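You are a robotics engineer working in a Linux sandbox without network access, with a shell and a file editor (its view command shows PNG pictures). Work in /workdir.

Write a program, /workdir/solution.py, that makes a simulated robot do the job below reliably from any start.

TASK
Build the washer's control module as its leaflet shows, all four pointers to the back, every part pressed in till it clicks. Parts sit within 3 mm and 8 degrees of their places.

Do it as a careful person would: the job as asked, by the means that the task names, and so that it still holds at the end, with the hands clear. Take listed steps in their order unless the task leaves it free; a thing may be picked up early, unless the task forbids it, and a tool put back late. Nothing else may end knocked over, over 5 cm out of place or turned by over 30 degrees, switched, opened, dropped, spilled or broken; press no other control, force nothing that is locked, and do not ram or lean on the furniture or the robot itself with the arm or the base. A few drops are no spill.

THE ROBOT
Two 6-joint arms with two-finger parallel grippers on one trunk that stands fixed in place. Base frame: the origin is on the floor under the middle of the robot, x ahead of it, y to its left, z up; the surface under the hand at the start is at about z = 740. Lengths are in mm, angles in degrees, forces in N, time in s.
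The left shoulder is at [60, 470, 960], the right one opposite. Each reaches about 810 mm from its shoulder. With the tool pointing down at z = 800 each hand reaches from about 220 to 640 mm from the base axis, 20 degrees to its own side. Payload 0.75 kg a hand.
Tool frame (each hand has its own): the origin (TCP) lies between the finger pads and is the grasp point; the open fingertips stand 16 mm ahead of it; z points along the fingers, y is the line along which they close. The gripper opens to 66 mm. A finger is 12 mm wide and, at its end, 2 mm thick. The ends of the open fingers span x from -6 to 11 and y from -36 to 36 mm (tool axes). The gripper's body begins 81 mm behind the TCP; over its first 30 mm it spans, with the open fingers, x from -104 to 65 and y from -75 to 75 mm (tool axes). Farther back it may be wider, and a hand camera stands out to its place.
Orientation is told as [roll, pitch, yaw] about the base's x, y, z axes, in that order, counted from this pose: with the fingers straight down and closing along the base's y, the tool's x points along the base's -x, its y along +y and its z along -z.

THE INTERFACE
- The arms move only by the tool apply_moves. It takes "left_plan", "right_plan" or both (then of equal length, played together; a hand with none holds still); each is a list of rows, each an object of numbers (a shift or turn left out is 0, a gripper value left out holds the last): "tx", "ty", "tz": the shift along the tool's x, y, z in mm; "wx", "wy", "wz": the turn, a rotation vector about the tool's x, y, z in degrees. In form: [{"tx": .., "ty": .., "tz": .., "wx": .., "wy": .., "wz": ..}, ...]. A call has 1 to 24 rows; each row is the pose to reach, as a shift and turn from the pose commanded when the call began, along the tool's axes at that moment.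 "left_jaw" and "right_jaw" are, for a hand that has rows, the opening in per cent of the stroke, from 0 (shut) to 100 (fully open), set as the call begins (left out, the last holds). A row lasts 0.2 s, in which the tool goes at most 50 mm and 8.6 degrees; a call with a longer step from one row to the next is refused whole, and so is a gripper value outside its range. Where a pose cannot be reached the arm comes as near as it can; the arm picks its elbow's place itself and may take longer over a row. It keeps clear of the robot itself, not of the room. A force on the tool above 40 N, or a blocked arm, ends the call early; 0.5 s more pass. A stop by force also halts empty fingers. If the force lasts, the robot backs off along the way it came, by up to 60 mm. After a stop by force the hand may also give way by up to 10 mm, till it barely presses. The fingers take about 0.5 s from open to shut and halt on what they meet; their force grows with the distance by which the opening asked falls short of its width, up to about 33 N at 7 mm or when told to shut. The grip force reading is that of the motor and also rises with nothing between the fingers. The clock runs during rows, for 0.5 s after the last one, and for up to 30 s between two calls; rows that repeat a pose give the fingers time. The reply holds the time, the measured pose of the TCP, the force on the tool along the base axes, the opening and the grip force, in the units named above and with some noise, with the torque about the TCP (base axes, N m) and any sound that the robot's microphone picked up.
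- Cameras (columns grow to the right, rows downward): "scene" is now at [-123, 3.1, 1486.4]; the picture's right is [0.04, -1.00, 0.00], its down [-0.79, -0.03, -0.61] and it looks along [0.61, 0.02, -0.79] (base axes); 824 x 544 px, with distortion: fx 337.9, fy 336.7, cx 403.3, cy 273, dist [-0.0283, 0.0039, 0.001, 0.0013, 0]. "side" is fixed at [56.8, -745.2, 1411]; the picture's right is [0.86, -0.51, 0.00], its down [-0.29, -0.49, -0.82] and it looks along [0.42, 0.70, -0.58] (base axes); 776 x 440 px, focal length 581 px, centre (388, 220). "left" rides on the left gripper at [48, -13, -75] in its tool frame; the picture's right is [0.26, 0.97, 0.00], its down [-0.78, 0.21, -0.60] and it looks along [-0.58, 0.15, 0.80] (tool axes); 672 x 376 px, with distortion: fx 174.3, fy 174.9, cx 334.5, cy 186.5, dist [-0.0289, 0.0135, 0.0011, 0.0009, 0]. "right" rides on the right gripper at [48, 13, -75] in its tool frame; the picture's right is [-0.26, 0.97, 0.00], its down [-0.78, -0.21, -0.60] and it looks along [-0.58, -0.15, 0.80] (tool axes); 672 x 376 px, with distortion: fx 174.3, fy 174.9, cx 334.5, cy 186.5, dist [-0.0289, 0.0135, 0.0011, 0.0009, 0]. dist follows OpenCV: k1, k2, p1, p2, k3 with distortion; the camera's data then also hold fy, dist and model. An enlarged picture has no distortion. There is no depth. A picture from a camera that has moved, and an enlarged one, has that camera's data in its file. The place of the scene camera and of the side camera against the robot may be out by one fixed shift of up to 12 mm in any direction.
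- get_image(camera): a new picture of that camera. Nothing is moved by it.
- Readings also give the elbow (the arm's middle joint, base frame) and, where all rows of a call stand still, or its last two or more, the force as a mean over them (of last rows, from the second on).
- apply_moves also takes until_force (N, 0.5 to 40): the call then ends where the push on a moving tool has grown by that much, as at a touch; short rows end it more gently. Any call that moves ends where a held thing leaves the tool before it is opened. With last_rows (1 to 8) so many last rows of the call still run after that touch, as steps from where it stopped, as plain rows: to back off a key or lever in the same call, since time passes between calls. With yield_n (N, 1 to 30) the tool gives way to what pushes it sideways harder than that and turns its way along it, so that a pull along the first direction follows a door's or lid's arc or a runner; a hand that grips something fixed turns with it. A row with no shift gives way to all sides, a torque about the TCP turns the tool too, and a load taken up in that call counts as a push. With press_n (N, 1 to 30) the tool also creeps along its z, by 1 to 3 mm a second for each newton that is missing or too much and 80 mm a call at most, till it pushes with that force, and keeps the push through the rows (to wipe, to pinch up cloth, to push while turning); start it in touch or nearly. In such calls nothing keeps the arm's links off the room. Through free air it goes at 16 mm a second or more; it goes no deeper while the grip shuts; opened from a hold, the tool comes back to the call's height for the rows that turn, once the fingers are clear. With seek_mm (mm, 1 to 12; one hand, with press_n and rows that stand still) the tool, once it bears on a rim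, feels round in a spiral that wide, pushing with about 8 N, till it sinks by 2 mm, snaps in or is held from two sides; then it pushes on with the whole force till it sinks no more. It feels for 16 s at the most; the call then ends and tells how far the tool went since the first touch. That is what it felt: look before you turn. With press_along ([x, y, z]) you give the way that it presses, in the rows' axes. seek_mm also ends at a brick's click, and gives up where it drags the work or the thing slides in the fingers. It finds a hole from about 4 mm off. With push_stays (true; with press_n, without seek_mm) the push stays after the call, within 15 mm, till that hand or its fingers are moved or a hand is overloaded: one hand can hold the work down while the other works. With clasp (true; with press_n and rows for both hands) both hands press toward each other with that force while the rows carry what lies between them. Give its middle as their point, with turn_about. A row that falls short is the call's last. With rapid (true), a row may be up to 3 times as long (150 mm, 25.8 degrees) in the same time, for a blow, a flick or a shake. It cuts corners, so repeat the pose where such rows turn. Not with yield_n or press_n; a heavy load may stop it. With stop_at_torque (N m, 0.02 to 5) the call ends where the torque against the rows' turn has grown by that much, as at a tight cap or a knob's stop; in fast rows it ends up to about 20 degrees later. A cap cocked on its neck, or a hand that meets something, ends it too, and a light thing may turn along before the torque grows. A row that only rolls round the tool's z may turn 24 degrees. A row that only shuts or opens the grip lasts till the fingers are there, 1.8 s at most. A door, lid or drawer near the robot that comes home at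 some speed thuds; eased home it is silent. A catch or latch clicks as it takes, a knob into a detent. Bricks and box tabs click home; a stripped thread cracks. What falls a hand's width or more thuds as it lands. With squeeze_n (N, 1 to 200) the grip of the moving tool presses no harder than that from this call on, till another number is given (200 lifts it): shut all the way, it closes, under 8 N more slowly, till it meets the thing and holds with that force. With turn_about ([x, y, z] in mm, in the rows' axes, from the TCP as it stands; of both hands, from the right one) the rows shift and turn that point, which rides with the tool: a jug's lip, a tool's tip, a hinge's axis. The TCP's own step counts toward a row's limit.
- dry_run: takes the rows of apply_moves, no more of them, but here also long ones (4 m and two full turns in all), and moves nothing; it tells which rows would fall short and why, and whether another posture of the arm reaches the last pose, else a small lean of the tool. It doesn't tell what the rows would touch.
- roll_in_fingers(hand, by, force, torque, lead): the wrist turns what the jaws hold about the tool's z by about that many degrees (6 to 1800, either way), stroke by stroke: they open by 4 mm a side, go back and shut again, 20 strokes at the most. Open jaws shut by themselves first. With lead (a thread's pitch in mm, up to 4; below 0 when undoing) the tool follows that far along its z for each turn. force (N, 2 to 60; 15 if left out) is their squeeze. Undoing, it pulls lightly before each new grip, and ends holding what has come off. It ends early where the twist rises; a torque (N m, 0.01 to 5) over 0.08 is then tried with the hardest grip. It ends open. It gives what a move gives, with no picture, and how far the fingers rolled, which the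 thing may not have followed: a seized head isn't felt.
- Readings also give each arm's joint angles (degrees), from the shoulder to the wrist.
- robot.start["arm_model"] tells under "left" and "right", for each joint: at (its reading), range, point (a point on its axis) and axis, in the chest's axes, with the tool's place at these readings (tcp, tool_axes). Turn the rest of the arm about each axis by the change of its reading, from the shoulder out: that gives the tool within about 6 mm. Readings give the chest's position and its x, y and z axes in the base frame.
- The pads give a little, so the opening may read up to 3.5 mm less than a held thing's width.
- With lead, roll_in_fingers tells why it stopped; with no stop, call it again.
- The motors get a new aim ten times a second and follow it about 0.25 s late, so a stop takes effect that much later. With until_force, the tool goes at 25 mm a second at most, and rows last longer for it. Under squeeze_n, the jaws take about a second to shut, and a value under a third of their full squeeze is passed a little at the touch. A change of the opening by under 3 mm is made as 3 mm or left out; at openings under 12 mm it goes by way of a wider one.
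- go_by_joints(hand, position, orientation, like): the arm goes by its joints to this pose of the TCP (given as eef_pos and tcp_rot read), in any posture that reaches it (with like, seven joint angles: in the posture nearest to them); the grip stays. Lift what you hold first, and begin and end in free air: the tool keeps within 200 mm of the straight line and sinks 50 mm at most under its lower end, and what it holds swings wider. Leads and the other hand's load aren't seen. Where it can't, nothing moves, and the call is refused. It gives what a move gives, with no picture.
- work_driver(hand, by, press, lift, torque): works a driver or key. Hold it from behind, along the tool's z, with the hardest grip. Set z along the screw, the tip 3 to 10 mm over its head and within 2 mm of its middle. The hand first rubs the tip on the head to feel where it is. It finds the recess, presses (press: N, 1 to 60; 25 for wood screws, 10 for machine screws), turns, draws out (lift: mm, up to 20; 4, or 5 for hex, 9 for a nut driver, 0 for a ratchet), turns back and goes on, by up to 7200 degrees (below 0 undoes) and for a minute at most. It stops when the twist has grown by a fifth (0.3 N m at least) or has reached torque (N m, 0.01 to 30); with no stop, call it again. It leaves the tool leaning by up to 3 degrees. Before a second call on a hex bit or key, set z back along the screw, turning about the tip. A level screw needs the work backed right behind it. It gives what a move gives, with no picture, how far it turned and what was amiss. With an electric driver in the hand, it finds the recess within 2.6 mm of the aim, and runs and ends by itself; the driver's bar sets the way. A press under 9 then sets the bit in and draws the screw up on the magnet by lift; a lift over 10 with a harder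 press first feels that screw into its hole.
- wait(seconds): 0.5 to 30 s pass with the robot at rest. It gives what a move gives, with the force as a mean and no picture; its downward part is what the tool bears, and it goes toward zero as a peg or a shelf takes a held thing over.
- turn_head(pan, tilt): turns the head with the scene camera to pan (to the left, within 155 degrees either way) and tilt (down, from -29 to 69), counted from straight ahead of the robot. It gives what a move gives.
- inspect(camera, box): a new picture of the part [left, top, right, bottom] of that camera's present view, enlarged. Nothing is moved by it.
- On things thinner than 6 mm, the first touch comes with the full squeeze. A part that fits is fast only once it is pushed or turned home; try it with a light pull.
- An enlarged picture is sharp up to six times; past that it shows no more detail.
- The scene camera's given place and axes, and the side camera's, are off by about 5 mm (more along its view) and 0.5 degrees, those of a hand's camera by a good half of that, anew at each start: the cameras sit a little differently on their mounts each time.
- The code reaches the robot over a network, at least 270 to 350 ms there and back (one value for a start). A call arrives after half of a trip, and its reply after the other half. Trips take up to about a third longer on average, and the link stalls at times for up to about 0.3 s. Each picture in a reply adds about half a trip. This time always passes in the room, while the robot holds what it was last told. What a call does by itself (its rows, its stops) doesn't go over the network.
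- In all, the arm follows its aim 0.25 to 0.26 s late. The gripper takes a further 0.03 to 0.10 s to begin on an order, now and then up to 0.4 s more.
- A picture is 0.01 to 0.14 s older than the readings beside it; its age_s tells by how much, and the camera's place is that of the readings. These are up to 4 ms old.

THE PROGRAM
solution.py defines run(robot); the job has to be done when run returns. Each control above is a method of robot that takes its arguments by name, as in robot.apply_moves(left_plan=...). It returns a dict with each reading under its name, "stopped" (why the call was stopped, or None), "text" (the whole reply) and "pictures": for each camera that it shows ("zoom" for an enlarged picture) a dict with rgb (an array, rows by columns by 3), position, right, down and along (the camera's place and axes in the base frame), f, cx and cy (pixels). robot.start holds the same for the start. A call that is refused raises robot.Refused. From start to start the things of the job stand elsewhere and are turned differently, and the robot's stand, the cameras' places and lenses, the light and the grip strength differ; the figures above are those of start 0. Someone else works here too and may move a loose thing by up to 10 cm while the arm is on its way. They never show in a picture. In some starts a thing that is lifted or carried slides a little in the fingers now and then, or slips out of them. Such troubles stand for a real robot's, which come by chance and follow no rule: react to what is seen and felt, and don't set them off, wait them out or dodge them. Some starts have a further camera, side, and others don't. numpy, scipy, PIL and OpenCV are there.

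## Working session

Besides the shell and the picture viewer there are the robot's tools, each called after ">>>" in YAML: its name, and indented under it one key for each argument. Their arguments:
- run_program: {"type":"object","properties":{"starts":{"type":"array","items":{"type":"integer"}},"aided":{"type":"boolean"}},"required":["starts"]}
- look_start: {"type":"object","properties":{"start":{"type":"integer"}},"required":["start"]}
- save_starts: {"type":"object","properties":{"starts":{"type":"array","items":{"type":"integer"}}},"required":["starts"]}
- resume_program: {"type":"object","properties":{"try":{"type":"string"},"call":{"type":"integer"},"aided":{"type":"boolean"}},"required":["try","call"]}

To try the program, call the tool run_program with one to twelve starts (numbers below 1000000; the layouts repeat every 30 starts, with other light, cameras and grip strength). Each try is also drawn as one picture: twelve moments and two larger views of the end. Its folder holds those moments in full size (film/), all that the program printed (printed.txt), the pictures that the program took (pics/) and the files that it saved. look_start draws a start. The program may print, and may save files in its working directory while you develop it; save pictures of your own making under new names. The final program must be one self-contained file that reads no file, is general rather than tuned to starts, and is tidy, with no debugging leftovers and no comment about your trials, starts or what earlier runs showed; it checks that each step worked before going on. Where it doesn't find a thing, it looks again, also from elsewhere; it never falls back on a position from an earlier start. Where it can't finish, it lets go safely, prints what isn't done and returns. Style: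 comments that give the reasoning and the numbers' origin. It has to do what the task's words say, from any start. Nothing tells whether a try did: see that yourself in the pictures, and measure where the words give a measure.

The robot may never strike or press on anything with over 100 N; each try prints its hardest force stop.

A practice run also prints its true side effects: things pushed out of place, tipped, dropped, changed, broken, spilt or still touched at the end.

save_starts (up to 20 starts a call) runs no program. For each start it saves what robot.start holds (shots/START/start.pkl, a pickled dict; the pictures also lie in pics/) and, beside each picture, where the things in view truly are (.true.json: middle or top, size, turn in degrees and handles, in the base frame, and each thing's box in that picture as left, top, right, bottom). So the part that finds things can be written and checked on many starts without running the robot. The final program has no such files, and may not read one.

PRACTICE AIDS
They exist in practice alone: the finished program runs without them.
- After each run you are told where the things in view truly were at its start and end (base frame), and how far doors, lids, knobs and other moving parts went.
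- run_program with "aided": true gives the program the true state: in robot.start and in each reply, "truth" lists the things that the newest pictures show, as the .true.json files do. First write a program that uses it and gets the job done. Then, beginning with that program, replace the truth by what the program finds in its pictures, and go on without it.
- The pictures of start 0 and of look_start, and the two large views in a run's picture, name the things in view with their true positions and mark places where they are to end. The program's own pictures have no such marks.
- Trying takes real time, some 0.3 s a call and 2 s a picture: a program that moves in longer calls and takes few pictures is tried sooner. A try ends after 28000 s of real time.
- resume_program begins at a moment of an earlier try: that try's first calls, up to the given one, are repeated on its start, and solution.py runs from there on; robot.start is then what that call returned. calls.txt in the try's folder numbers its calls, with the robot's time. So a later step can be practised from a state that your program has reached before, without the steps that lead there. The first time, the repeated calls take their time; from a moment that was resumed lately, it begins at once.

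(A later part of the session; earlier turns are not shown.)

```bash
cd /workdir; cat src/a_geo.py src/b_shape.py src/c_models.py
```

```text
import collections
import functools
import itertools

import cv2
import numpy as np
from scipy.optimize import least_squares
from scipy.spatial import ConvexHull
from scipy.spatial.transform import Rotation

# ---------------------------------------------------------------------------------------------
# Poses. All are 4 x 4 matrices, in mm; angles are in degrees unless a name says otherwise.
# ---------------------------------------------------------------------------------------------

EX, EY, EZ = np.eye(3)
TOOL_DOWN = np.diag([-1.0, 1.0, -1.0])  # the tool's axes at roll, pitch and yaw 0


def unit(v):
    v = np.asarray(v, float)
    return v / np.maximum(np.linalg.norm(v, axis=-1, keepdims=True), 1e-12)


def rot(vector):
    """The rotation matrix of a rotation vector."""
    return cv2.Rodrigues(np.radians(np.asarray(vector, float)))[0]


def turn_of(matrix):
    """The rotation vector of a rotation matrix or pose."""
    return np.degrees(Rotation.from_matrix(matrix[:3, :3]).as_rotvec())


def pose(rotation=None, place=(0, 0, 0)):
    T = np.eye(4)
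    if rotation is not None:
        T[:3, :3] = rotation
    T[:3, 3] = place
    return T


def shift(x, y=0.0, z=0.0):
    return pose(None, x if np.ndim(x) else (x, y, z))


def spin(angle):
    return pose(rot(EZ * angle))


def inverse(T):
    return pose(T[:3, :3].T, -T[:3, :3].T @ T[:3, 3])


def apply(T, points):
    return np.asarray(points, float) @ T[:3, :3].T + T[:3, 3]


def nudge(six):
    """The pose of a small motion: three shifts, then a rotation vector."""
    return pose(rot(six[3:]), six[:3])


def motion_of(T):
    return np.r_[T[:3, 3], turn_of(T)]


def angle_between(a, b):
    return np.degrees(np.arccos(np.clip(unit(a) @ unit(b), -1, 1)))


def heading(v):
    return np.degrees(np.arctan2(v[1], v[0]))


def wrap(angle):
    return (angle + 180.0) % 360.0 - 180.0


def distance(A, B):
    """How far apart two poses are: mm and degrees."""
    return np.linalg.norm(A[:3, 3] - B[:3, 3]), np.linalg.norm(turn_of(inverse(A) @ B))


# ---------------------------------------------------------------------------------------------
# Shapes: sets of convex solids, with the edges that show in a picture.
# ---------------------------------------------------------------------------------------------

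class Shape:
    """Solids hide edges and keep the hand out; edges are what is fitted to pictures."""

    def __init__(self):
        self.solids = []  # (corners, planes, colour)
        self.rows = []    # per edge: both ends, both faces' normals, rounding, smooth, weight
        self._edges = None

    def line(self, a, b, first, second=None, radius=0.0, smooth=False, weight=1.0):
        second = first if second is None else second
        self.rows.append(np.r_[a, b, first, second, radius, smooth, weight])

    def outline(self, points, first=EZ, weight=1.0):
        """A closed line that is drawn on, or cut into, a face."""
        for a, b in zip(points, np.roll(points, -1, 0)):
            self.line(a, b, first, weight=weight)

    def solid(self, corners, colour):
        planes = np.unique(np.round(ConvexHull(corners).equations, 4), axis=0)
        self.solids.append((np.asarray(corners, float), planes, colour))

    def box(self, x, y, low, high, length, width, colour, radius=0.0, weight=1.0):
        """A box around (x, y). A rounded one is an inner box with the radius laid around it."""
        middle = np.array([x, y, (low + high) / 2])
        half = np.array([length, width, high - low]) / 2
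        signs = np.array(list(itertools.product((-1, 1), repeat=3)))
        self.solid(middle + signs * half, colour)
        axes = np.eye(3)
        for k in range(3 if weight else 0):
            along, one, other = axes[k], axes[k - 1], axes[k - 2]
            for a, b in itertools.product((-1, 1), repeat=2):
                centre = middle + (a * one + b * other) * (half - radius)
                reach = along * (half - radius)
                self.line(centre - reach, centre + reach, a * one, b * other, radius, False, weight)

    def cone(self, x, y, low, high, foot, top, colour, sides=20, rims=(1.0, 1.0), weight=1.0):
        """An upright cylinder or cone; rims are the weights of its lower and upper circle."""
        angles = np.arange(sides) * 2 * np.pi / sides
        ring = np.c_[np.cos(angles), np.sin(angles), np.zeros(sides)]
        below, above = ring * foot + (x, y, low), ring * top + (x, y, high)
        self.solid(np.r_[below, above], colour)
        faces = unit(unit(ring + np.roll(ring, -1, 0)) * (high - low) + EZ * (foot - top))
        for k in range(sides):
            self.line(below[k - 1], below[k], faces[k - 1], -EZ, weight=weight * rims[0])
            self.line(above[k - 1], above[k], faces[k - 1], EZ, weight=weight * rims[1])
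            self.line(below[k], above[k], faces[k - 1], faces[k], smooth=True, weight=weight)

    def add(self, other, T, weight=1.0):
        R = T[:3, :3]
        for corners, planes, colour in other.solids:
            normals = planes[:, :3] @ R.T
            self.solids.append((apply(T, corners),
                                np.c_[normals, planes[:, 3] - normals @ T[:3, 3]], colour))
        if weight and other.rows:
            e = other.edges
            self.rows += list(np.c_[apply(T, e[:, 0:3]), apply(T, e[:, 3:6]), e[:, 6:9] @ R.T,
                                    e[:, 9:12] @ R.T, e[:, 12:14], e[:, 14] * weight])
        return self

    @property
    def edges(self):
        if self._edges is None or len(self._edges) != len(self.rows):
            self._edges = np.array(self.rows).reshape(-1, 15)
        return self._edges

    @property
    def corners(self):
        return np.vstack([solid[0] for solid in self.solids])

    def holds(self, points, margin):
        """Which points lie within a margin of a solid."""
        return np.any([(points @ planes[:, :3].T + planes[:, 3]).max(-1) < margin
                       for _, planes, _ in self.solids], axis=0)

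    def hides(self, points, eye, margin=-0.12):
        """Which points a solid hides from the eye; a margin grows or shrinks the solids."""
        hidden = np.zeros(len(points), bool)
        rays = eye - points
        for _, planes, _ in self.solids:
            outside = points @ planes[:, :3].T + planes[:, 3] - margin
            rate = rays @ planes[:, :3].T
            cross = -outside / np.where(np.abs(rate) < 1e-9, 1e-9, rate)
            enter = np.where(rate < 0, cross, 0).max(1).clip(0)
            leave = np.where(rate >= 0, cross, 1).min(1).clip(None, 1)
            hidden |= enter < leave
        return hidden


def rectangle(x, y, z, length, width):
    return np.array([(x + a * length / 2, y + b * width / 2, z)
                     for a, b in ((-1, -1), (1, -1), (1, 1), (-1, 1))])


def circle(x, y, z, radius, sides=12):
    angles = np.arange(sides) * 2 * np.pi / sides
    return np.c_[x + radius * np.cos(angles), y + radius * np.sin(angles), np.full(sides, z)]


# ---------------------------------------------------------------------------------------------
# The things of the job. Their sizes were measured in close pictures; where they are is found anew
# in each run. Every thing has X to the back, Y to the left and Z up when it is built in.
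# ---------------------------------------------------------------------------------------------

class Kind:
    """A kind of thing. Handles are the boxes on it, as (middle, size), that the fingers may take.

    A loose part's origin is the middle of the face that comes to rest on its seat."""

    def __init__(self, name, shape, handles, entry, pins=0.0, pitch=0.0, ups=(EZ,), round=False):
        self.name, self.shape, self.pins, self.pitch, self.round = name, shape, pins, pitch, round
        self.entry = entry  # how far above its seat it begins to engage
        self.turns = [np.eye(4), spin(180)] if pins else [np.eye(4)]  # these look and fit alike
        self.handles = [(np.array(middle, float), np.array(size, float)) for middle, size in handles]
        self.height = self.handles[0][0][2] + self.handles[0][1][2] / 2
        self.middle = np.array([0, 0, self.height / 2])
        self.radius = np.linalg.norm(shape.corners - self.middle, axis=1).max()
        self.colours = list(dict.fromkeys(solid[2] for solid in shape.solids))
        self.colour = self.colours[0]
        edges = shape.edges[shape.edges[:, 13] == 0]
        self.probes = np.unique(np.round(np.vstack(  # points all over it, about 3 mm apart
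            [np.linspace(e[0:3], e[3:6], int(np.linalg.norm(e[3:6] - e[0:3]) / 3) + 2)
             + e[12] * (e[6:9] + e[9:12]) * 0.8 for e in edges]), 1), axis=0)
        self.area = ConvexHull(shape.corners[shape.corners[:, 2] >= 0]).area / 4  # mean silhouette
        # How it can rest on a flat top, by the axis that then points up; the usual way first.
        self.rests = [pose(Rotation.align_vectors([EZ], [up])[0].as_matrix()) for up in ups]

    def resting(self, rest, yaw, x, y, level):
        """Its pose with its middle over (x, y) when it rests on a level."""
        T = spin(yaw) @ self.rests[rest] @ shift(-self.middle)
        return shift(x, y, level - apply(T, self.shape.corners)[:, 2].min()) @ T


def knob_kind(name, width, height=18.5):
    shape, r = Shape(), width / 2
    shape.cone(0, 0, 0, height - 1.2, r, r - 0.2, "white", 32, (0.3, 0.5))
    shape.cone(0, 0, height - 1.2, height, r - 0.2, r - 1.3, "white", 32, (0, 1))
    shape.box(0.475 * r, 0, height, height + 0.3, 0.83 * r, 2.2, "red")  # the pointer
    shape.cone(0, 0, -0.1, 0, 3.5, 3.5, "black", 8, weight=0)            # the hole for the shaft
    return Kind(name, shape, [((0, 0, height / 2), (width, width, height))], 14.3,
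                ups=(EZ, -EZ, EX), round=True)


def plug_kind(name, colour, size, pins=7.0, pitch=7.0, radius=0.8):
    """A box on two blades."""
    shape, (length, width, height) = Shape(), size
    foot, ups, blade = 0.0, [EX, EY, -EZ], (4.5 if pitch < 8 else 5.5)
    if name == "clip":  # its plate makes it lean when it lies
        foot, ups = 3.0, [unit((0, 1, -0.085)), unit((1, 0, -0.48)), -EZ]
        shape.box(0, 0, 0, foot, 26, 14, colour, radius)
    shape.box(0, 0, max(foot - 1, 0), height, length, width, colour, radius)
    if name == "display":  # it can stand on its blades, and its digits tell which face is the top
        ups.insert(0, EZ)
        shape.box(0, 0, height, height + 0.1, 9, 14, "red", weight=0)
    for y in (-pitch / 2, pitch / 2):
        tip = rectangle(0, y, -pins, blade / 2, 0.5)
        shape.box(0, y, 2 - pins, 0, blade, 1.2, "brass", weight=0.5)
        shape.solid(np.r_[rectangle(0, y, 2 - pins, blade, 1.2), tip], "brass")
        shape.outline(tip, -EZ, 0.5)
    handles = [((0, 0, (foot + height) / 2), (length, width, height - foot))]
    if name == "clip":  # the pads may reach over the edges of its plate
        handles.append(((0, 0, foot / 2), (26, 14, 12)))
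    return Kind(name, shape, handles, pins, pins, pitch, ups)


KINDS = {kind.name: kind for kind in (
    plug_kind("clip", "cream", (12, 11, 17), radius=0.6),
    plug_kind("black relay", "black", (16, 20, 20), 8, 10),
    plug_kind("blue relay", "blue", (16, 20, 20), 8, 10),
    plug_kind("jumper", "red", (12, 15, 15)),
    plug_kind("fuse", "orange", (10, 15, 17)),
    plug_kind("display", "black", (20, 28, 13), 8, 12),
    plug_kind("green key", "green", (13, 18, 11), radius=1.8),
    plug_kind("yellow key", "yellow", (13, 18, 11), radius=1.8),
    plug_kind("blue key", "blue", (13, 18, 11), radius=1.8),
    knob_kind("dial", 38),
    knob_kind("knob", 21))}

BOARD_THICKNESS = 1.7
RIB_TOP = 14.0  # the housing's origin is on the mat, a board's in the middle of its upper face
BOARD_PLACES = {"main board": shift(37, 0, RIB_TOP + BOARD_THICKNESS),
                "knob board": shift(-37, 0, RIB_TOP + BOARD_THICKNESS)}

# The leaflet's steps 3 to 7: the part, what carries its socket, and its seat on that.
STEPS = (
    (("clip", "housing", (0, 62, 16.1)), ("clip", "housing", (0, -62, 16.1))),
    (("blue relay", "main board", (6, 30, 10.5)), ("blue relay", "main board", (6, -30, 10.5)),
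     ("black relay", "main board", (6, 58, 10.5)), ("black relay", "main board", (6, -58, 10.5))),
    (("jumper", "main board", (-14, 78, 10.5)), ("fuse", "main board", (14, -78, 10.5))),
    (("green key", "knob board", (-14, -16, 9.5)), ("yellow key", "knob board", (-14, -44, 9.5)),
     ("blue key", "knob board", (-14, -72, 9.5)), ("display", "knob board", (2, 16, 10.5))),
    (("knob", "knob board", (13, -44, 6)), ("knob", "knob board", (13, -16, 6)),
     ("knob", "knob board", (13, -72, 6)), ("dial", "knob board", (2, 56, 6))))
SOCKET_WIDTHS = {"relay": 20, "display": 21, "key": 14.1, "jumper": 15, "fuse": 15, "clip": 15}


def add_sockets(shape, carrier, floor):
    for name, on, (x, y, top) in itertools.chain(*STEPS):
        kind = KINDS[name]
        if on == carrier and kind.round:
            shape.box(x, y, 0, 6, 13, 13, "grey", 0.3)
            shape.cone(x, y, 6, 19.1, 3, 3, "grey", 12, (0.5, 0.5))
            shape.cone(x, y, 19.1, 20.3, 3, 1.9, "grey", 12, (0, 1))
        elif on == carrier:
            width = SOCKET_WIDTHS[name.split()[-1]]
            shape.box(x, y, floor, top, width, width, "white" if name == "clip" else kind.colour)
            for side in (-0.5, 0.5):
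                shape.outline(rectangle(x, y + side * kind.pitch, top, width * 0.12 + 4.7, 1.7),
                              weight=0.4)


def housing_shape():
    shape, length, width, floor, rim, wall = Shape(), 144.2, 196.2, 6.2, 11.1, 3.1
    shape.box(0, 0, 0, floor, length - 1, width - 1, "white", weight=0)
    for side in (-1, 1):
        shape.box(side * (length - wall) / 2, 0, 0, rim, wall, width, "white", weight=0)
        shape.box(0, side * (width - wall) / 2, 0, rim, length, wall, "white", weight=0)
        shape.box(side * 37, 92, floor, rim + 0.05, 32, 5.9, "cream" if side > 0 else "green")
        for y in (-62, 0, 62):
            shape.box(side * 37, y, floor, RIB_TOP, 48, 6, "white")
    for z, inset, face, weight in ((rim, 0, EZ, 1), (3.4, 0, -EZ, 0.3),
                                   (rim, 2 * wall, EZ, 1), (floor, 2 * wall, -EZ, 0.5)):
        ring = rectangle(0, 0, z, length - inset, width - inset)
        for k, outward in enumerate((-EY, EX, EY, -EX)):
            shape.line(ring[k], ring[(k + 1) % 4], -outward if inset else outward, face,
                       weight=weight)
    for x, y in ((54, 80), (20, -80), (-54, 80), (-38, -84)):  # the posts for the boards' holes
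        shape.cone(x, y, floor, RIB_TOP, 4.5, 4.5, "white", 16, (0.3, 1))
        shape.cone(x, y, RIB_TOP, 19.8, 2.25, 2.25, "white", 10, (0, 0))
        shape.cone(x, y, 19.8, 22.6, 2.25, 0.3, "white", 10, (0, 0))
    add_sockets(shape, "housing", floor)
    return shape


def board_shape(name):
    shape, main = Shape(), name == "main board"
    shape.box(0, 0, -BOARD_THICKNESS, 0, 54, 176, "cream" if main else "green")
    for x, y in ((17, 80), (-17, -80)) if main else ((-17, 80), (-1, -84)):
        shape.outline(circle(x, y, 0, 2.6))
    add_sockets(shape, name, 0)
    if main:  # the transformer with its coil, and two capacitors
        shape.box(0, 0, 0, 22, 26, 22, "black", 0.4)
        shape.box(0, 0, 2.7, 19, 30.4, 12.3, "yellow", 1.5)
        for y in (-40, 40):
            shape.cone(-20.8, y, 0, 9.8, 4, 4, "blue", 12)
    return shape


# The tray's origin is on its mat, in the middle between the rails, where the housing lies.
MAT_BACK, MAT_FRONT, MAT_SIDE, MAT_HEIGHT = 99.0, -217.0, 356.0, 11.0
# The nests in which plugs can stand: the middle of the top, and the pitch of the blades that fit.
NESTS = [((x, y, 9.7 if pitch > 7 else 8.8), pitch) for x, row in (
    (-58.8, {315: 10, 260: 12, 205: 10, 150: 10}),
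    (-114.0, {315: 7, 260: 10, 205: 7, 150: 7, -150: 7, -205: 7, -260: 7, -315: 7}))
    for y, pitch in row.items()]
STAND_PLACES = {"main board": shift(36, 230, 10 + BOARD_THICKNESS),
                "knob board": shift(36, -230, 10 + BOARD_THICKNESS), "housing": shift(0.9)}


def tray_shape():
    shape, x, length = Shape(), (MAT_BACK + MAT_FRONT) / 2, MAT_BACK - MAT_FRONT
    shape.box(x, 0, -MAT_HEIGHT, 0, length + 4, 2 * MAT_SIDE + 4, "mat", weight=0)
    shape.outline(rectangle(x, 0, 0, length + 0.3, 2 * MAT_SIDE - 0.6))
    shape.box(-206, 286, 0, 0.1, 14.5, 120.5, "cream", weight=0)  # the label
    for side in (-1, 1):
        shape.box(x, side * 364.1, -5, 19.8, length + 3, 12.8, "wood", 1.0)
        for y in (175, 285):
            shape.box(36, side * y, 0, 10, 60, 7.8, "wood")
    for (x, y, top), pitch in NESTS:
        length, width = 14.7 if pitch > 7 else 13.7, pitch + 11.1
        shape.box(x, y, 0, top, length, width, "wood", weight=0.6)
        shape.outline(rectangle(x, y, top, length - 8.2, width - 8.2), weight=0.6)
    return shape


TRAY = tray_shape()
# The boards are taken by the transformer or a socket, the housing by a clip's socket or a rib.
CARRIERS = {kind.name: kind for kind in (
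    Kind("housing", housing_shape(), [((0, y, 11.2), (15, 15, 9.8)) for y in (-62, 62)]
         + [((-50, y, 10.1), (22, 6, 7.8)) for y in (-62, 0, 62)], 0.0),
    Kind("main board", board_shape("main board"), [((0, 0, 11), (26, 22, 22))], 8.6),
    Kind("knob board", board_shape("knob board"), [((2, 16, 5.25), (21, 21, 10.5))]
         + [((-14, y, 4.75), (14.1, 14.1, 9.5)) for y in (-16, -44)], 8.6))}

TIP = np.array([3.0, 0.0, 15.5])  # the middle between the fingers' ends, in the tool's axes
TIP_WIDTH = 10.0


def finger_section(back, opening):
    """The corners of the finger on the +y side, so far back from its end."""
    x = (TIP[0] - TIP_WIDTH / 2 - 0.458 * back, TIP[0] + TIP_WIDTH / 2 + 0.25 * back)
    y = (opening / 2 + 0.08 * back, opening / 2 + 1.3 + 0.49 * back)
    return np.array([(x[i], y[j], TIP[2] - back) for i, j in ((0, 0), (1, 0), (1, 1), (0, 1))])


def fingers_shape(opening):
    shape = Shape()
    near, far, root = (finger_section(back, opening) for back in (0, 60, 0))
    root = far * (1, 1, 0) + (0, 0, -80)
    for side in (-1, 1):
        for a, b in ((near, far), (far, root)):
            shape.solid(np.r_[a, b] * (1, side, 1), "black")
    return shape


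# The boxes of the gripper's body: the fingers' rail, the hand camera, the block opposite to it.
HAND_BOXES = (((-38, -77, -102), (30, 77, -78)), ((44, -26, -91), (62, 26, -73)),
              ((-120, -24, -142), (-70, 24, -98)))


def hand_outline():
    """Points on the shut hand, densest at the fingertips, and which way each moves as it opens."""
    finger, body = [], []
    for back in (0, 2, 4.5, 7, 10, 13, 17, 22, 28, 35, 43, 52, 60):
        section = finger_section(back, 0)
        for a, b in zip(section, np.roll(section, -1, 0)):
            count = int(np.linalg.norm(b - a) / (3.4 + 0.16 * back)) + 1
            finger += list(a + np.arange(count)[:, None] / count * (b - a))
    for low, high in HAND_BOXES:
        xs, ys = (np.linspace(low[k], high[k], int((high[k] - low[k]) / 14) + 2) for k in (0, 1))
        body += [(x, y, high[2]) for x in xs[[0, -1]] for y in ys]
        body += [(x, y, high[2]) for x in xs[1:-1] for y in ys[[0, -1]]]
        body += [(x, y, low[2]) for x in xs[[0, -1]] for y in ys[[0, -1]]]
    sides = np.repeat([1.0, -1.0, 0.0], [len(finger), len(finger), len(body)])
    return np.vstack([finger, np.multiply(finger, (1, -1, 1)), body]), sides


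HAND_POINTS, HAND_SIDES = hand_outline()


def hand_points(opening):
    return HAND_POINTS + np.outer(HAND_SIDES, EY) * opening / 2
```

```bash
cd /workdir; cat src/d_view.py
```

```text
# ---------------------------------------------------------------------------------------------
# Pictures, and fitting shapes to them by their edges.
# ---------------------------------------------------------------------------------------------

class View:
    """A picture without distortion. T is the camera's pose: x right, y down, z along."""

    def __init__(self, picture):
        self.rgb = np.ascontiguousarray(picture["rgb"])
        self.f, self.centre = float(picture["f"]), np.array([picture["cx"], picture["cy"]], float)
        axes = np.c_[picture["right"], picture["down"], picture["along"]]
        self.T = pose(Rotation.from_matrix(axes).as_matrix(), picture["position"])
        self.height, self.width = self.rgb.shape[:2]
        if picture.get("dist") is not None:
            K = np.array([[self.f, 0, self.centre[0]],
                          [0, picture.get("fy", self.f), self.centre[1]], [0, 0, 1]])
            plain = K.copy()
            plain[1, 1] = self.f
            self.rgb = cv2.undistort(self.rgb, K, np.asarray(picture["dist"], float), None, plain)
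        self.image = cv2.GaussianBlur(self.rgb.astype(np.float32), (0, 0), 0.8)
        self.covers = []               # what stands before this camera itself
        self.white = np.full(3, 200.0)  # how white looks to it

    def lens(self):
        return np.array([[self.f, 0, self.centre[0]], [0, self.f, self.centre[1]], [0, 0, 1]])

    def facing(self, point, size, grain):
        """What this camera would show if turned to a point: size mm, at grain mm to a pixel."""
        eye, count = self.T[:3, 3], int(size / grain)
        along = unit(point - eye)
        right = unit(np.cross(self.T[:3, 1], along))
        axes = np.c_[right, np.cross(along, right), along]
        f = np.linalg.norm(point - eye) / grain
        fine = int(np.clip(self.f / f, 1, 4))  # drawn finer first, so that no detail aliases
        middle = (count * fine - 1) / 2
        back = self.lens() @ self.T[:3, :3].T @ axes @ np.linalg.inv(
            [[f * fine, 0, middle], [0, f * fine, middle], [0, 0, 1]])
        rgb = cv2.warpPerspective(self.rgb, back, (count * fine,) * 2,
                                  flags=cv2.INTER_LINEAR | cv2.WARP_INVERSE_MAP)
        return self.derived(cv2.resize(rgb, (count, count), interpolation=cv2.INTER_AREA), f,
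                            np.full(2, (count - 1) / 2), axes)

    def scaled(self, scale):
        rgb = cv2.resize(self.rgb, None, fx=scale, fy=scale, interpolation=cv2.INTER_AREA)
        return self.derived(rgb, self.f * scale, (self.centre + 0.5) * scale - 0.5, self.T[:3, :3])

    def derived(self, rgb, f, centre, axes):
        view = View(dict(rgb=rgb, f=f, cx=centre[0], cy=centre[1], position=self.T[:3, 3],
                         right=axes[:, 0], down=axes[:, 1], along=axes[:, 2]))
        view.covers, view.white = self.covers, self.white
        return view

    def outline(self, corners):
        """The outline of a convex solid, cut off 10 mm before the camera, in 1/16 pixels."""
        seen = (corners - self.T[:3, 3]) @ self.T[:3, :3]
        near = seen[:, 2] < 10
        if near.all():
            return np.full((1, 1, 2), -99, np.int32)
        if near.any():
            a, way = seen[near][:, None], seen[~near] - seen[near][:, None]
            seen = np.r_[seen[~near], (a + way * (10 - a[..., 2:]) / way[..., 2:]).reshape(-1, 3)]
        return cv2.convexHull((self.pixels(seen) * 16).round().astype(np.int32))

    def paint(self, image, corners, value):
        cv2.fillConvexPoly(image, self.outline(corners), value, shift=4)

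    def cast(self, shape, T, depth, labels, label):
        """Draws a shape into a picture of depths, and label(colour) where it is the nearest."""
        into = inverse(T) @ self.T
        for corners, planes, colour in shape.solids:
            u, v, width, height = cv2.boundingRect(self.outline(apply(T, corners)) // 16)
            us = np.arange(max(u, 0), min(u + width + 1, self.width))
            vs = np.arange(max(v, 0), min(v + height + 1, self.height))
            if not (len(us) and len(vs)):
                continue
            across, down = (us - self.centre[0]) / self.f, (vs[:, None] - self.centre[1]) / self.f
            enter, leave = np.float32(0), np.float32(1e5)
            for (nx, ny, nz), outside in zip(planes[:, :3] @ into[:3, :3],
                                             planes[:, :3] @ into[:3, 3] + planes[:, 3]):
                rate = np.float32(nx * across + nz + 1e-7) + np.float32(ny * down)
                cross = np.float32(-outside) / np.where(rate == 0, np.float32(1e-9), rate)
                enter = np.maximum(enter, np.where(rate < 0, cross, 0))
                leave = np.minimum(leave, np.where(rate < 0, 1e5, cross))
            window = np.s_[vs[0]:vs[-1] + 1, us[0]:us[-1] + 1]
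            front = (enter < leave) & (enter < depth[window])
            depth[window][front], labels[window][front] = enter[front], label(colour)

    def pixels(self, points):
        """Where points, given in the camera's axes, lie in the picture."""
        return points[..., :2] / np.maximum(points[..., 2:], 1.0) * self.f + self.centre

    def project(self, points):
        return self.pixels(apply(inverse(self.T), points))

    def inside(self, uv, border=0):
        return ((uv[..., 0] >= border) & (uv[..., 0] < self.width - 1 - border)
                & (uv[..., 1] >= border) & (uv[..., 1] < self.height - 1 - border))

    def rays(self, uv):
        flat = (np.asarray(uv, float) - self.centre) / self.f
        return unit(np.concatenate([flat, np.ones_like(flat[..., :1])], -1)) @ self.T[:3, :3].T

    def on_level(self, uv, z):
        rays = self.rays(uv)
        return self.T[:3, 3] + rays * ((z - self.T[2, 3]) / rays[..., 2:])

    def colours(self, uv):
        uv = uv.astype(np.float32).reshape(len(uv), -1, 2)
        return cv2.remap(self.image, uv[..., 0], uv[..., 1], cv2.INTER_LINEAR,
                         borderMode=cv2.BORDER_REPLICATE)


def edge_points(edges, index, along, eye):
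    """Points on edges, moved out over the rounding: to the outline, or to the crease's middle."""
    e = edges[index]
    points = e[:, 0:3] + along[:, None] * (e[:, 3:6] - e[:, 0:3])
    way = unit(e[:, 3:6] - e[:, 0:3])
    sight = eye - points
    middle = unit(e[:, 6:9] + e[:, 9:12])
    across = unit(np.cross(way, sight))
    across *= np.where((across * middle).sum(1) < 0, -1, 1)[:, None]
    outline = ((e[:, 6:9] * sight).sum(1) > 0) != ((e[:, 9:12] * sight).sum(1) > 0)
    return points + e[:, 12:13] * np.where(outline[:, None], across, middle), way, outline


class Samples:
    """Points along those edges of a shape at pose T that a view shows.

    Covers are (shape, pose, margin) of other things that may stand in the way."""

    def __init__(self, view, shape, T, covers=(), spacing=5.0, limit=900):
        edges = shape.edges
        to_camera = inverse(view.T) @ T
        self.eye = eye = inverse(to_camera)[:3, 3]
        sight = unit(eye - (edges[:, 0:3] + edges[:, 3:6]) / 2)
        first, second = (edges[:, 6:9] * sight).sum(1), (edges[:, 9:12] * sight).sum(1)
        shown = np.where(edges[:, 13] > 0, (first > 0) != (second > 0), (first > 0) | (second > 0))
        ends = apply(to_camera, edges[:, :6].reshape(-1, 2, 3))
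        shown &= (edges[:, 14] > 0) & (ends[..., 2].max(1) > 20)
        ends[..., 2] = ends[..., 2].clip(20)
        length = np.linalg.norm(np.diff(view.pixels(ends), axis=1)[:, 0], axis=1)
        count = np.where(shown, np.round(length / spacing + 0.2), 0).clip(0, 300).astype(int)
        index = np.repeat(np.arange(len(edges)), count)
        along = (np.arange(len(index)) - np.repeat(np.cumsum(count) - count, count) + 0.5)
        along = along / count[index]
        points, way, outline = edge_points(edges, index, along, eye)
        seen = apply(to_camera, points)
        keep = np.flatnonzero(view.inside(view.pixels(seen), 4) & (seen[:, 2] > 20))
        keep = keep[::1 + len(keep) // (2 * limit)]
        keep = keep[~shape.hides(points[keep] + 0.3 * unit(eye - points[keep])
                                 + edges[index[keep], 12:13] * unit(eye - points[keep]) * 2, eye)]
        for other, where, margin in covers:
            into = inverse(where) @ T
            keep = keep[~other.hides(apply(into, points[keep]), apply(into, eye), margin)]
        self.index, self.along, self.outline = index[keep], along[keep], outline[keep]
        self.points, self.way, self.weight = points[keep], way[keep], edges[self.index, 14]

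    def place(self, view, T, points=None):
        """The samples' pixels and the unit normals of their edges there."""
        to_camera = inverse(view.T) @ T
        points = self.points if points is None else points
        uv = view.pixels(apply(to_camera, points))
        tangent = unit(view.pixels(apply(to_camera, points + 0.1 * self.way)) - uv)
        return uv, np.c_[-tangent[:, 1], tangent[:, 0]]

    def slopes(self, view, T, normals):
        """How the samples move along their normals per mm and per degree of the shape's motion."""
        to_camera = inverse(view.T) @ T
        p = apply(to_camera, self.points)
        push = np.c_[normals, -(normals * p[:, :2]).sum(1) / p[:, 2]] * (view.f / p[:, 2:])
        push = push @ to_camera[:3, :3]
        return np.c_[push, np.cross(self.points, push) * np.pi / 180]


class Profiles:
    """The colour steps that cross each sample's normal within a reach in pixels."""

    def __init__(self, view, uv, normals, reach):
        steps = np.arange(-reach - 2, reach + 3, dtype=float)
        line = uv[:, None] + steps[:, None] * normals[:, None]
        aside = np.c_[normals[:, 1], -normals[:, 0]][:, None]
        colour = sum(view.colours(line + k * aside) for k in (-2, 0, 2)) / 3
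        step = np.linalg.norm(colour[:, 2:] - colour[:, :-2], axis=2) / 2
        before, here, after = step[:, :-2], step[:, 1:-1], step[:, 2:]
        peak = (here > before) & (here >= after) & view.inside(line[:, 2:-2], 1)
        bend = np.minimum(before - 2 * here + after, -1e-6)
        self.offset = steps[2:-2] + np.clip((before - after) / (2 * bend), -0.5, 0.5)
        # A step counts against the light where it lies, so that dark things have edges too.
        contrast = here / (1.5 + 0.02 * colour[:, 2:-2].mean(2))
        self.strength = np.where(peak, contrast ** 2 / (1 + contrast ** 2), 0) \
            * (1 + 0.15 * np.log1p(contrast))

    def nearest(self, moved, width):
        """For each sample, the offset and the worth of the best step near where it now lies."""
        worth = self.strength * np.exp(-0.5 * ((self.offset - moved[:, None]) / width) ** 2)
        best = worth.argmax(1)
        rows = np.arange(len(best))
        return self.offset[rows, best], worth[rows, best]


def draw(view, shape, T, covers=(), image=None, colour=(0, 255, 255)):  # DEV
    image = view.rgb[..., ::-1].copy() if image is None else image  # DEV
    s = Samples(view, shape, T, covers, 4.0, 4000)  # DEV
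    for u, v in s.place(view, T)[0]:  # DEV
        cv2.circle(image, (int(round(u * 8)), int(round(v * 8))), 5, colour, -1, cv2.LINE_AA, 3)  # DEV
    return image  # DEV


def direction_maps(view, blur):
    """Eight maps of how strongly the picture has an edge of each direction at each place."""
    dx = cv2.Sobel(view.image, cv2.CV_32F, 1, 0) / 8
    dy = cv2.Sobel(view.image, cv2.CV_32F, 0, 1) / 8
    xx, yy, xy = (dx * dx).sum(2), (dy * dy).sum(2), (dx * dy).sum(2)
    contrast = (xx + yy) / (2.0 + 0.03 * view.image.mean(2)) ** 2
    strength = contrast / (1 + contrast)
    angle = 0.5 * np.arctan2(2 * xy, xx - yy)
    spread = np.ones((2 * int(blur) + 1,) * 2, np.uint8)
    maps = [strength * np.cos(angle - k * np.pi / 8) ** 8 for k in range(8)]
    maps = np.array([cv2.GaussianBlur(cv2.dilate(m.astype(np.float32), spread), (0, 0), blur)
                     for m in maps])
    return maps - 0.7 * maps.mean(0)  # clutter has edges of all directions, and earns little


def slide(view, shape, guesses, reach, covers=(), stride=3):
    """Slides the edges of each guessed pose over the picture. Returns (score, pose), best first."""
    maps = direction_maps(view, stride * 0.7)
    reach = int(reach // stride * stride)
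    maps = np.pad(maps, ((0, 0), (reach, reach), (reach, reach)))
    found = []
    for T in guesses:
        samples = Samples(view, shape, T, [*covers, *view.covers], 7.0, 250)
        if len(samples.points) < 12:
            continue
        uv, normals = samples.place(view, T)
        kinds = np.round(np.arctan2(normals[:, 1], normals[:, 0]) / (np.pi / 8)).astype(int) % 8
        total = sum(w * maps[k, v:v + 2 * reach + 1:stride, u:u + 2 * reach + 1:stride]
                    for (u, v), k, w in zip(np.round(uv).astype(int), kinds, samples.weight))
        row, column = np.unravel_index(total.argmax(), total.shape)
        before, after = view.rays([uv.mean(0), uv.mean(0) + np.array([column, row]) * stride - reach])
        swing = rot(np.degrees(np.cross(before, after)))  # a slide is a turn about the camera
        eye = view.T[:3, 3]
        found.append((total.max() / samples.weight.sum(), pose(swing, eye - swing @ eye) @ T))
    return sorted(found, key=lambda item: -item[0])


def fit(views, shape, T, spread, covers=(), widths=(8, 5, 3, 2, 1.5), prior=None):
    """Moves a shape until its edges lie on the pictures' edges.

    spread is the doubt in the prior pose (T, if none is given): six standard deviations along and
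    about the shape's own axes, or their covariance. Returns the pose, the share of the edges that
    the pictures bear out, and the covariance that is left."""
    prior = T if prior is None else prior
    spread = np.asarray(spread, float)
    trust = np.diag(spread ** -2.0) if spread.ndim == 1 else np.linalg.inv(spread)
    share, normal = 0.0, trust
    for width in widths:
        parts = []
        for view in views:
            samples = Samples(view, shape, T, [*covers, *view.covers])
            if len(samples.points) >= 5:
                uv, normals = samples.place(view, T)
                parts.append((samples.slopes(view, T, normals), samples.weight,
                              Profiles(view, uv, normals, int(3 * width) + 1)))
        if not parts:
            return T, 0.0, np.linalg.inv(trust)
        slopes = np.vstack([part[0] for part in parts])
        weight = np.concatenate([part[1] for part in parts])
        off, step = motion_of(inverse(prior) @ T), np.zeros(6)
        for _ in range(5):
            matches = [profiles.nearest(rows @ step, width) for rows, _, profiles in parts]
            offset, worth = (np.concatenate(column) for column in zip(*matches))
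            miss = offset - slopes @ step
            # Neighbouring samples err together: about five count as one measurement.
            w = weight * worth / (1 + (miss / (0.6 * width)) ** 2) / (5 * (0.5 * width) ** 2)
            normal = trust + slopes.T @ (slopes * w[:, None])
            step = np.linalg.solve(normal, slopes.T @ (w * offset) - trust @ off)
        T = T @ nudge(step)
        share = (weight * worth.clip(0, 1)).sum() / weight.sum()
    return T, share, np.linalg.inv(normal)
```

```bash
cd /workdir; cat src/e_arm.py
```

```text
# ---------------------------------------------------------------------------------------------
# The arms: kinematics, what their readings are out by, and moves that allow for their friction.
# ---------------------------------------------------------------------------------------------

class Trouble(Exception):
    """A step did not go as planned; the job looks again and goes on from what it sees."""


# Link lengths and joint ranges as robot.start["arm_model"] gives them. The ranges keep a margin of
# 6 degrees, but for the shoulder's forward end, which is needed for the farthest parts.
UPPER_ARM, ELBOW_OFFSET, FOREARM, HAND = 300.0, 59.55, 300.0, 200.0
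JOINT_LOW = np.array([-169, -98, 8, -169, -99, -169.0])
JOINT_HIGH = np.array([169, 69, 172, 169, 120, 169.0])
LINK_TO_TOOL = np.array([[0, 0, 1.0], [0, 1, 0], [-1, 0, 0]])
HAND_BULK = np.array([corner for box in HAND_BOXES + (((-25, -25, -230), (25, 25, -170)),)
                      for corner in itertools.product(*zip(*box))], float)
JOINT_GIVE = np.array([0.3, 0.2, 0.2, 0.5, 0.25, 0.5])  # degrees per N m, measured by pressing
STROKE = 66.0
ROW_STEP, ROW_TURN = 46.0, 8.0  # a little under what one row may do


def about(axis, angles):
    """Rotation matrices about the x, y or z axis, for an array of angles."""
    c, s = np.cos(np.radians(angles)), np.sin(np.radians(angles))
    R = np.zeros(np.shape(angles) + (3, 3))
    i, j = (axis + 1) % 3, (axis + 2) % 3
    R[..., axis, axis], R[..., i, i], R[..., j, j], R[..., j, i], R[..., i, j] = 1, c, c, s, -s
    return R


def between(A, B, count):
    """Poses on the straight way from A to B, B included."""
    way = turn_of(inverse(A) @ B)
    return [pose(A[:3, :3] @ rot(way * k / count), A[:3, 3] + (B[:3, 3] - A[:3, 3]) * k / count)
            for k in range(1, count + 1)]


def rows_needed(A, B, step=ROW_STEP, turn=ROW_TURN):
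    length, angle = distance(A, B)
    return int(max(length / step, angle / turn)) + 1


class Arm:
    """One arm. Joint angles and poses are the true ones unless they are called read or aimed."""

    def __init__(self, robot, name):
        self.robot, self.name, self.side = robot, name, (1 if name == "right" else -1)
        model = robot.start["arm_model"][name]
        self.shoulder = np.array(robot.start["chest position"]).round() + model["point"][1]
        self.offsets = np.zeros(6)  # true less read joint angles
        self.base = np.eye(4)       # the arm's true stand against its given one
        self.mount = np.eye(4)      # the camera's true place against its given one, in tool axes
        self.picture = robot.start["pictures"][name]
        self.clicks = 0             # how often something was heard to snap in
        self.take(robot.start)
        self.camera = inverse(self.given_pose(self.read)) @ View(self.picture).T
        self.aim = self.given_pose(self.read)
        self.white = np.full(3, 200.0)  # how white looks to its camera
        self.learnt = np.zeros((2, 6))  # what the lag is out by, turning backward and forward
        self.load = 0.0                 # the weight in the fingers, in N
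        self.limit = np.inf             # the x that the hand's body stays before as it travels

    # Kinematics

    def forward(self, q):
        return self.base @ self.given_pose(q)

    def joints(self, T):
        return self.given_joints(inverse(self.base) @ T)

    def given_pose(self, q):
        """The tool's pose as the robot reckons it."""
        q, s = np.asarray(q, float), self.side
        R = about(2, s * q[0]) @ about(1, q[1])
        place = self.shoulder + R @ (ELBOW_OFFSET, 0, UPPER_ARM)
        R = R @ about(1, q[2] - 90)
        place = place + R[:, 0] * FOREARM
        R = R @ about(0, s * q[3]) @ about(1, q[4]) @ about(0, s * q[5])
        return pose(R @ LINK_TO_TOOL, place + R[:, 0] * HAND)

    def given_joints(self, T):
        """The joint angles of one pose or many, elbow up and wrist bent down; NaN out of reach."""
        wrist = T[..., :3, 3] - HAND * T[..., :3, 2] - self.shoulder
        waist = np.degrees(np.arctan2(wrist[..., 1], wrist[..., 0]))
        upper, skew = np.hypot(UPPER_ARM, ELBOW_OFFSET), np.degrees(np.arctan2(ELBOW_OFFSET,
                                                                              UPPER_ARM))
        cosine = ((wrist ** 2).sum(-1) - upper ** 2 - FOREARM ** 2) / (2 * upper * FOREARM)
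        bend = np.arccos(np.where(np.abs(cosine) < 1, cosine, np.nan))
        lean = np.degrees(np.arctan2(np.hypot(wrist[..., 0], wrist[..., 1]), wrist[..., 2])
                          - np.arctan2(FOREARM * np.sin(bend), upper + FOREARM * np.cos(bend)))
        forearm = about(2, waist) @ about(1, lean + np.degrees(bend) - 90)
        M = np.swapaxes(forearm, -1, -2) @ T[..., :3, :3] @ LINK_TO_TOOL.T
        return np.stack([self.side * waist, lean - skew, np.degrees(bend) + skew,
                         self.side * np.degrees(np.arctan2(M[..., 1, 0], -M[..., 2, 0])),
                         np.degrees(np.arccos(M[..., 0, 0].clip(-1, 1))),
                         self.side * np.degrees(np.arctan2(M[..., 0, 1], M[..., 0, 2]))], -1)

    def strain(self, T):
        """0 for an easy pose, more toward a straight elbow or wrist, infinite out of reach."""
        q = self.joints(T)
        read = q - self.offsets
        with np.errstate(invalid="ignore"):
            fits = ((read > JOINT_LOW) & (read < JOINT_HIGH)).all(-1)
            fits &= (q[..., 2] > 29) & (q[..., 4] > 12) & (np.abs(q[..., 3]) < 115)
        # The robot keeps its hands off its own stand, which dry runs show to reach to about
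        # x = 180 and z = 830, and off the arm's foot.
        bulk = np.einsum("...ij,kj->...ki", T[..., :3, :3], HAND_BULK) + T[..., None, :3, 3]
        fits &= ~(((bulk[..., 0] < 200) & (bulk[..., 2] < 855))
                  | (np.linalg.norm((bulk - self.shoulder)[..., :2], axis=-1) < 130)).any(-1)
        cost = ((48 - q[..., 2]).clip(0) / 14) ** 2 + ((30 - q[..., 4]).clip(0) / 14) ** 2 \
            + ((np.abs(q[..., 3]) - 70).clip(0) / 35) ** 2 + ((read[..., 1] - 62).clip(0) / 5) ** 2
        return np.where(fits, cost, np.inf)

    def jacobian(self, q):
        """The TCP's shift (mm) and turn (degrees) in base axes for a degree of each joint."""
        T = self.forward(q)
        moved = [self.forward(q + 0.01 * step) for step in np.eye(6)]
        return 100 * np.array([np.r_[M[:3, 3] - T[:3, 3], turn_of(M @ inverse(T))]
                               for M in moved]).T

    def torques(self, q):
        """Each joint's torque, in N m, that pushes the TCP down with 1 N."""
        return -self.jacobian(q)[2] * 180 / np.pi / 1000

    def lag(self, q, way):
        """Aim less reading of joints that turn backward (-1) or forward (1), or rest easy (0).

        Weight bends the joints, and friction gives each a play in which it sticks. For the shoulder
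        both grow with the wrist's reach. The figures are fitted to aims and readings in free air."""
        lean, bend = np.radians(q[1:3])
        reach = (ELBOW_OFFSET * np.cos(lean) + UPPER_ARM * np.sin(lean)
                 + FOREARM * np.sin(lean + bend)) / 1000
        middle = self.learnt.mean(0) + (0, -0.3 - 2.2 * reach, -0.45, 0, 0.1, 0)
        play = (self.learnt[1] - self.learnt[0]) / 2 \
            + (0.15, 0.4 + 1.5 * reach, 0.48, 0.13, 0.27, 0.13)
        sag = JOINT_GIVE * self.torques(q) * self.load if self.load else 0
        return middle + play * way - sag

    def aim_at(self, q, way=0.0):
        return self.given_pose(q - self.offsets + self.lag(q, way))

    # Readings

    def take(self, reply):
        self.reply = reply
        self.clicks += "snap" in reply.get("text", "")
        turn = Rotation.from_euler("xyz", reply[self.name + "_tcp_rot"], degrees=True).as_matrix()
        self.read = self.given_joints(pose(turn @ TOOL_DOWN, reply[self.name + "_eef_pos"]))
        if np.isnan(self.read).any():
            self.read = np.delete(reply[self.name + "_joint angles"], 2)
        self.opening = reply[self.name + "_opening"]
        self.force = np.array(reply[self.name + "_contact_force"], float)

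    @property
    def q(self):
        return self.read + self.offsets

    @property
    def T(self):
        return self.forward(self.q)

    def look(self, point, size):
        """An enlarged picture that spans size mm, top to bottom, around a point."""
        eye = self.eye(self.read)
        view = View(self.robot.inspect(camera=self.name, box=zoom_box(
            self.picture, apply(inverse(eye), point), size))["pictures"]["zoom"])
        # The picture's own pose is a millimetre off the readings, so these alone are used.
        view.read, view.opening, view.white = self.read, self.opening, self.white
        self.locate(view)
        return view

    def eye(self, read):
        return self.forward(read + self.offsets) @ self.mount @ self.camera

    def locate(self, view):
        """Gives a picture of this hand's camera its true pose, and the fingers that stand in it."""
        view.tool, view.T = self.forward(view.read + self.offsets), self.eye(view.read)
        view.covers = [(fingers_shape(view.opening), view.tool, 1.5)]

    # Moves

    def play(self, aims, opening=None):
        """Sends aimed poses as rows, in as few calls as may be. The opening is in mm."""
        if np.isnan(aims).any():
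            raise Trouble(f"the {self.name} arm's way leads out of its reach")
        rows = []
        for before, aim in zip([self.aim, *aims], aims):
            rows += between(before, aim, rows_needed(before, aim))
        while rows:
            back = inverse(self.aim)
            count = next((k for k, row in enumerate(rows[:24]) if
                          k and np.linalg.norm(turn_of(back @ row)) > 160), min(len(rows), 24))
            plan = {self.name + "_plan": [
                dict(zip(("tx", "ty", "tz", "wx", "wy", "wz"), motion_of(back @ row).tolist()))
                for row in rows[:count]]}
            if opening is not None:
                plan[self.name + "_jaw"] = float(np.clip(100 * opening / STROKE, 0, 100))
            self.take(self.robot.apply_moves(**plan))
            self.aim, rows = rows[count - 1], rows[count:]
            if self.reply["stopped"]:
                self.aim = self.aim_at(self.q)
                raise Trouble(f"the {self.name} arm was stopped: {self.reply['stopped']}")

    def follow(self, path, opening=None, learn=True):
        """Goes through a list of joint angles, and learns from where the arm comes to rest.

        The slack is taken up first, so that all joints start together. At the end the aim returns
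        to the middle of the play: otherwise the joints would creep on."""
        steps = np.diff([self.q, *path], axis=0)
        ways = (steps / 0.06).clip(-1, 1)
        aims = [self.aim_at(q, way) for q, way in zip([self.q, *path], [ways[0], *ways])]
        self.play(aims + aims[-1:] * 2 + [self.aim_at(path[-1])], opening)
        print("      follow", len(aims), (self.forward(path[-1]) - self.T)[:3, 3], path[-1] - self.q, ways[-1])  # DEV
        if distance(self.forward(path[-1]), self.T)[0] > 20:
            raise Trouble(f"the {self.name} arm fell short")
        if learn and not self.load:
            miss = (path[-1] - self.q).clip(-0.5, 0.5)
            self.learnt += 0.1 * miss * [steps[-1] < -0.3, steps[-1] > 0.3]

    def line(self, start, end, step=40.0):
        """The joint angles along the straight way between two poses."""
        return list(self.joints(np.array(between(start, end, rows_needed(start, end, step, 7.0)))))

    def glide(self, T, step=40.0, opening=None, learn=True):
        self.follow(self.line(self.T, T, step), opening, learn)

    def settle(self, T, point=TIP, tolerance=(0.7, 0.7, 0.9), tries=6):
        """Corrects until a point that rides with the tool is where the pose T has it.

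        Each move errs by some tenths of a millimetre, so this may take a few."""
        extra = np.zeros(6)
        for attempt in range(tries + 1):
            miss = apply(T, point) - apply(self.T, point)
            print("      settle", miss, round(distance(T, self.T)[1], 2))  # DEV
            close = np.linalg.norm(miss / tolerance) < 1 and distance(T, self.T)[1] < 1.0
            if close or attempt == tries:
                return close
            # Keep the small turn that the tool has: then fewer joints have to reverse.
            turned = self.T if distance(T, self.T)[1] < 0.6 else T
            goal = self.joints(shift(apply(T, point) - apply(turned, point)) @ turned)
            way = ((goal - self.q) / 0.06).clip(-1, 1)
            self.play([self.aim_at(goal + extra, way)] * 3 + [self.aim_at(goal + extra)])
            extra = 0.7 * extra + 0.3 * (goal - self.q).clip(-0.4, 0.4)

    def cleared(self, T, height):
        """A pose raised until the whole hand is above a height, and drawn back from the limit."""
        bulk = apply(T, HAND_BULK)
        lowest = min(bulk[:, 2].min(), apply(T, TIP)[2])
        return shift(min(self.limit - bulk[:, 0].max(), 0), 0, max(height - lowest, 0)) @ T

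    def travel(self, T, height, opening=None):
        """Goes up until the hand is above a height, over to a pose, and down to it."""
        here = self.T
        start, end = self.cleared(here, height), self.cleared(T, height)
        first, last = self.joints(start), self.joints(end)
        if np.isnan(first + last).any():
            raise Trouble(f"the {self.name} arm cannot rise far enough")
        path = self.line(here, start) if distance(here, start)[0] > 1 else []
        # Between the two, the joints turn evenly and the hand is raised where that makes it dip.
        count = max(rows_needed(start, end, 38.0, 7.0), int(np.abs(last - first).max() / 9) + 1)
        for k in range(1, count + 1):
            q = first + (last - first) * k / count
            raised = self.joints(self.cleared(self.forward(q), height))
            path.append(raised if np.abs(raised - q).max() < 30 else q)
        if distance(end, T)[0] > 1:
            path += self.line(end, T, 25.0)
        self.follow(path, opening)

    def jump(self, T):
        """Goes to a pose in free air by the robot's own means, which makes the aim known again."""
        angles = Rotation.from_matrix(T[:3, :3] @ TOOL_DOWN).as_euler("xyz", degrees=True)
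        self.take(self.robot.go_by_joints(hand=self.name, position=T[:3, 3].tolist(),
                                          orientation=angles.tolist(),
                                          like=np.insert(self.given_joints(T), 2, 0).tolist()))
        self.aim = T

    def pushing(self, q, force, aside=(0.0, 0.0)):
        """The aim that pushes down with a force from the joint angles q, or from beside them.

        The joints give like springs, so each is aimed ahead by what its share of the force needs.
        Aiming the tool straight down instead would push sideways nearly as hard. Only the shoulder
        has to overcome its friction; the other joints stay in the middle of their play."""
        step = np.linalg.solve(self.jacobian(q), np.r_[aside, 0, 0, 0, 0])
        way = (step / 0.06).clip(-1, 1)
        way[1] = 1
        return self.aim_at(q + step + JOINT_GIVE * self.torques(q) * force, way)

    def arc(self):
        """How the fingertips move, for each mm that they sink, if only the shoulder turns."""
        swing = self.jacobian(self.q)[:, 1]
        way = swing[:3] + np.cross(np.radians(swing[3:]), self.T[:3, :3] @ TIP)
        return way / -way[2], 1 / -way[2]

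    def dip(self, depth):
        """Sinks by the shoulder alone. The other joints stay stuck, so that none of them errs."""
        alone = np.eye(6)[1]
        q, turn = self.q, alone * depth * self.arc()[1]
        self.play([self.aim_at(q + turn * share, alone) for share in (0, 0.5, 1, 1, 1)])

    def relax(self, opening=None, rows=2):
        """Rests where it is, pushing on nothing, and sets the opening meanwhile."""
        self.play([self.aim_at(self.q)] * rows, opening)


def zoom_box(picture, point, size):
    """The box in a camera's plain picture that spans size mm around a point in its axes."""
    height, width = picture["rgb"].shape[:2]
    flat = point[:2] / max(point[2], 1.0)
    k1, k2 = picture["dist"][:2] if picture.get("dist") is not None else (0, 0)
    square = min(flat @ flat, 4.0)
    centre = flat * (1 + k1 * square + k2 * square ** 2) * picture["f"] \
        + (picture["cx"], picture["cy"])
    span = size * picture["f"] * np.linalg.norm(point) / max(point[2], 1.0) ** 2
    half = np.array([width, height]) / 2 * np.clip(span / height, 1 / 6, 0.9)
    centre = np.clip(centre, half, np.array([width, height]) - half)
    return np.r_[centre - half, centre + half].round().astype(int).tolist()
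```

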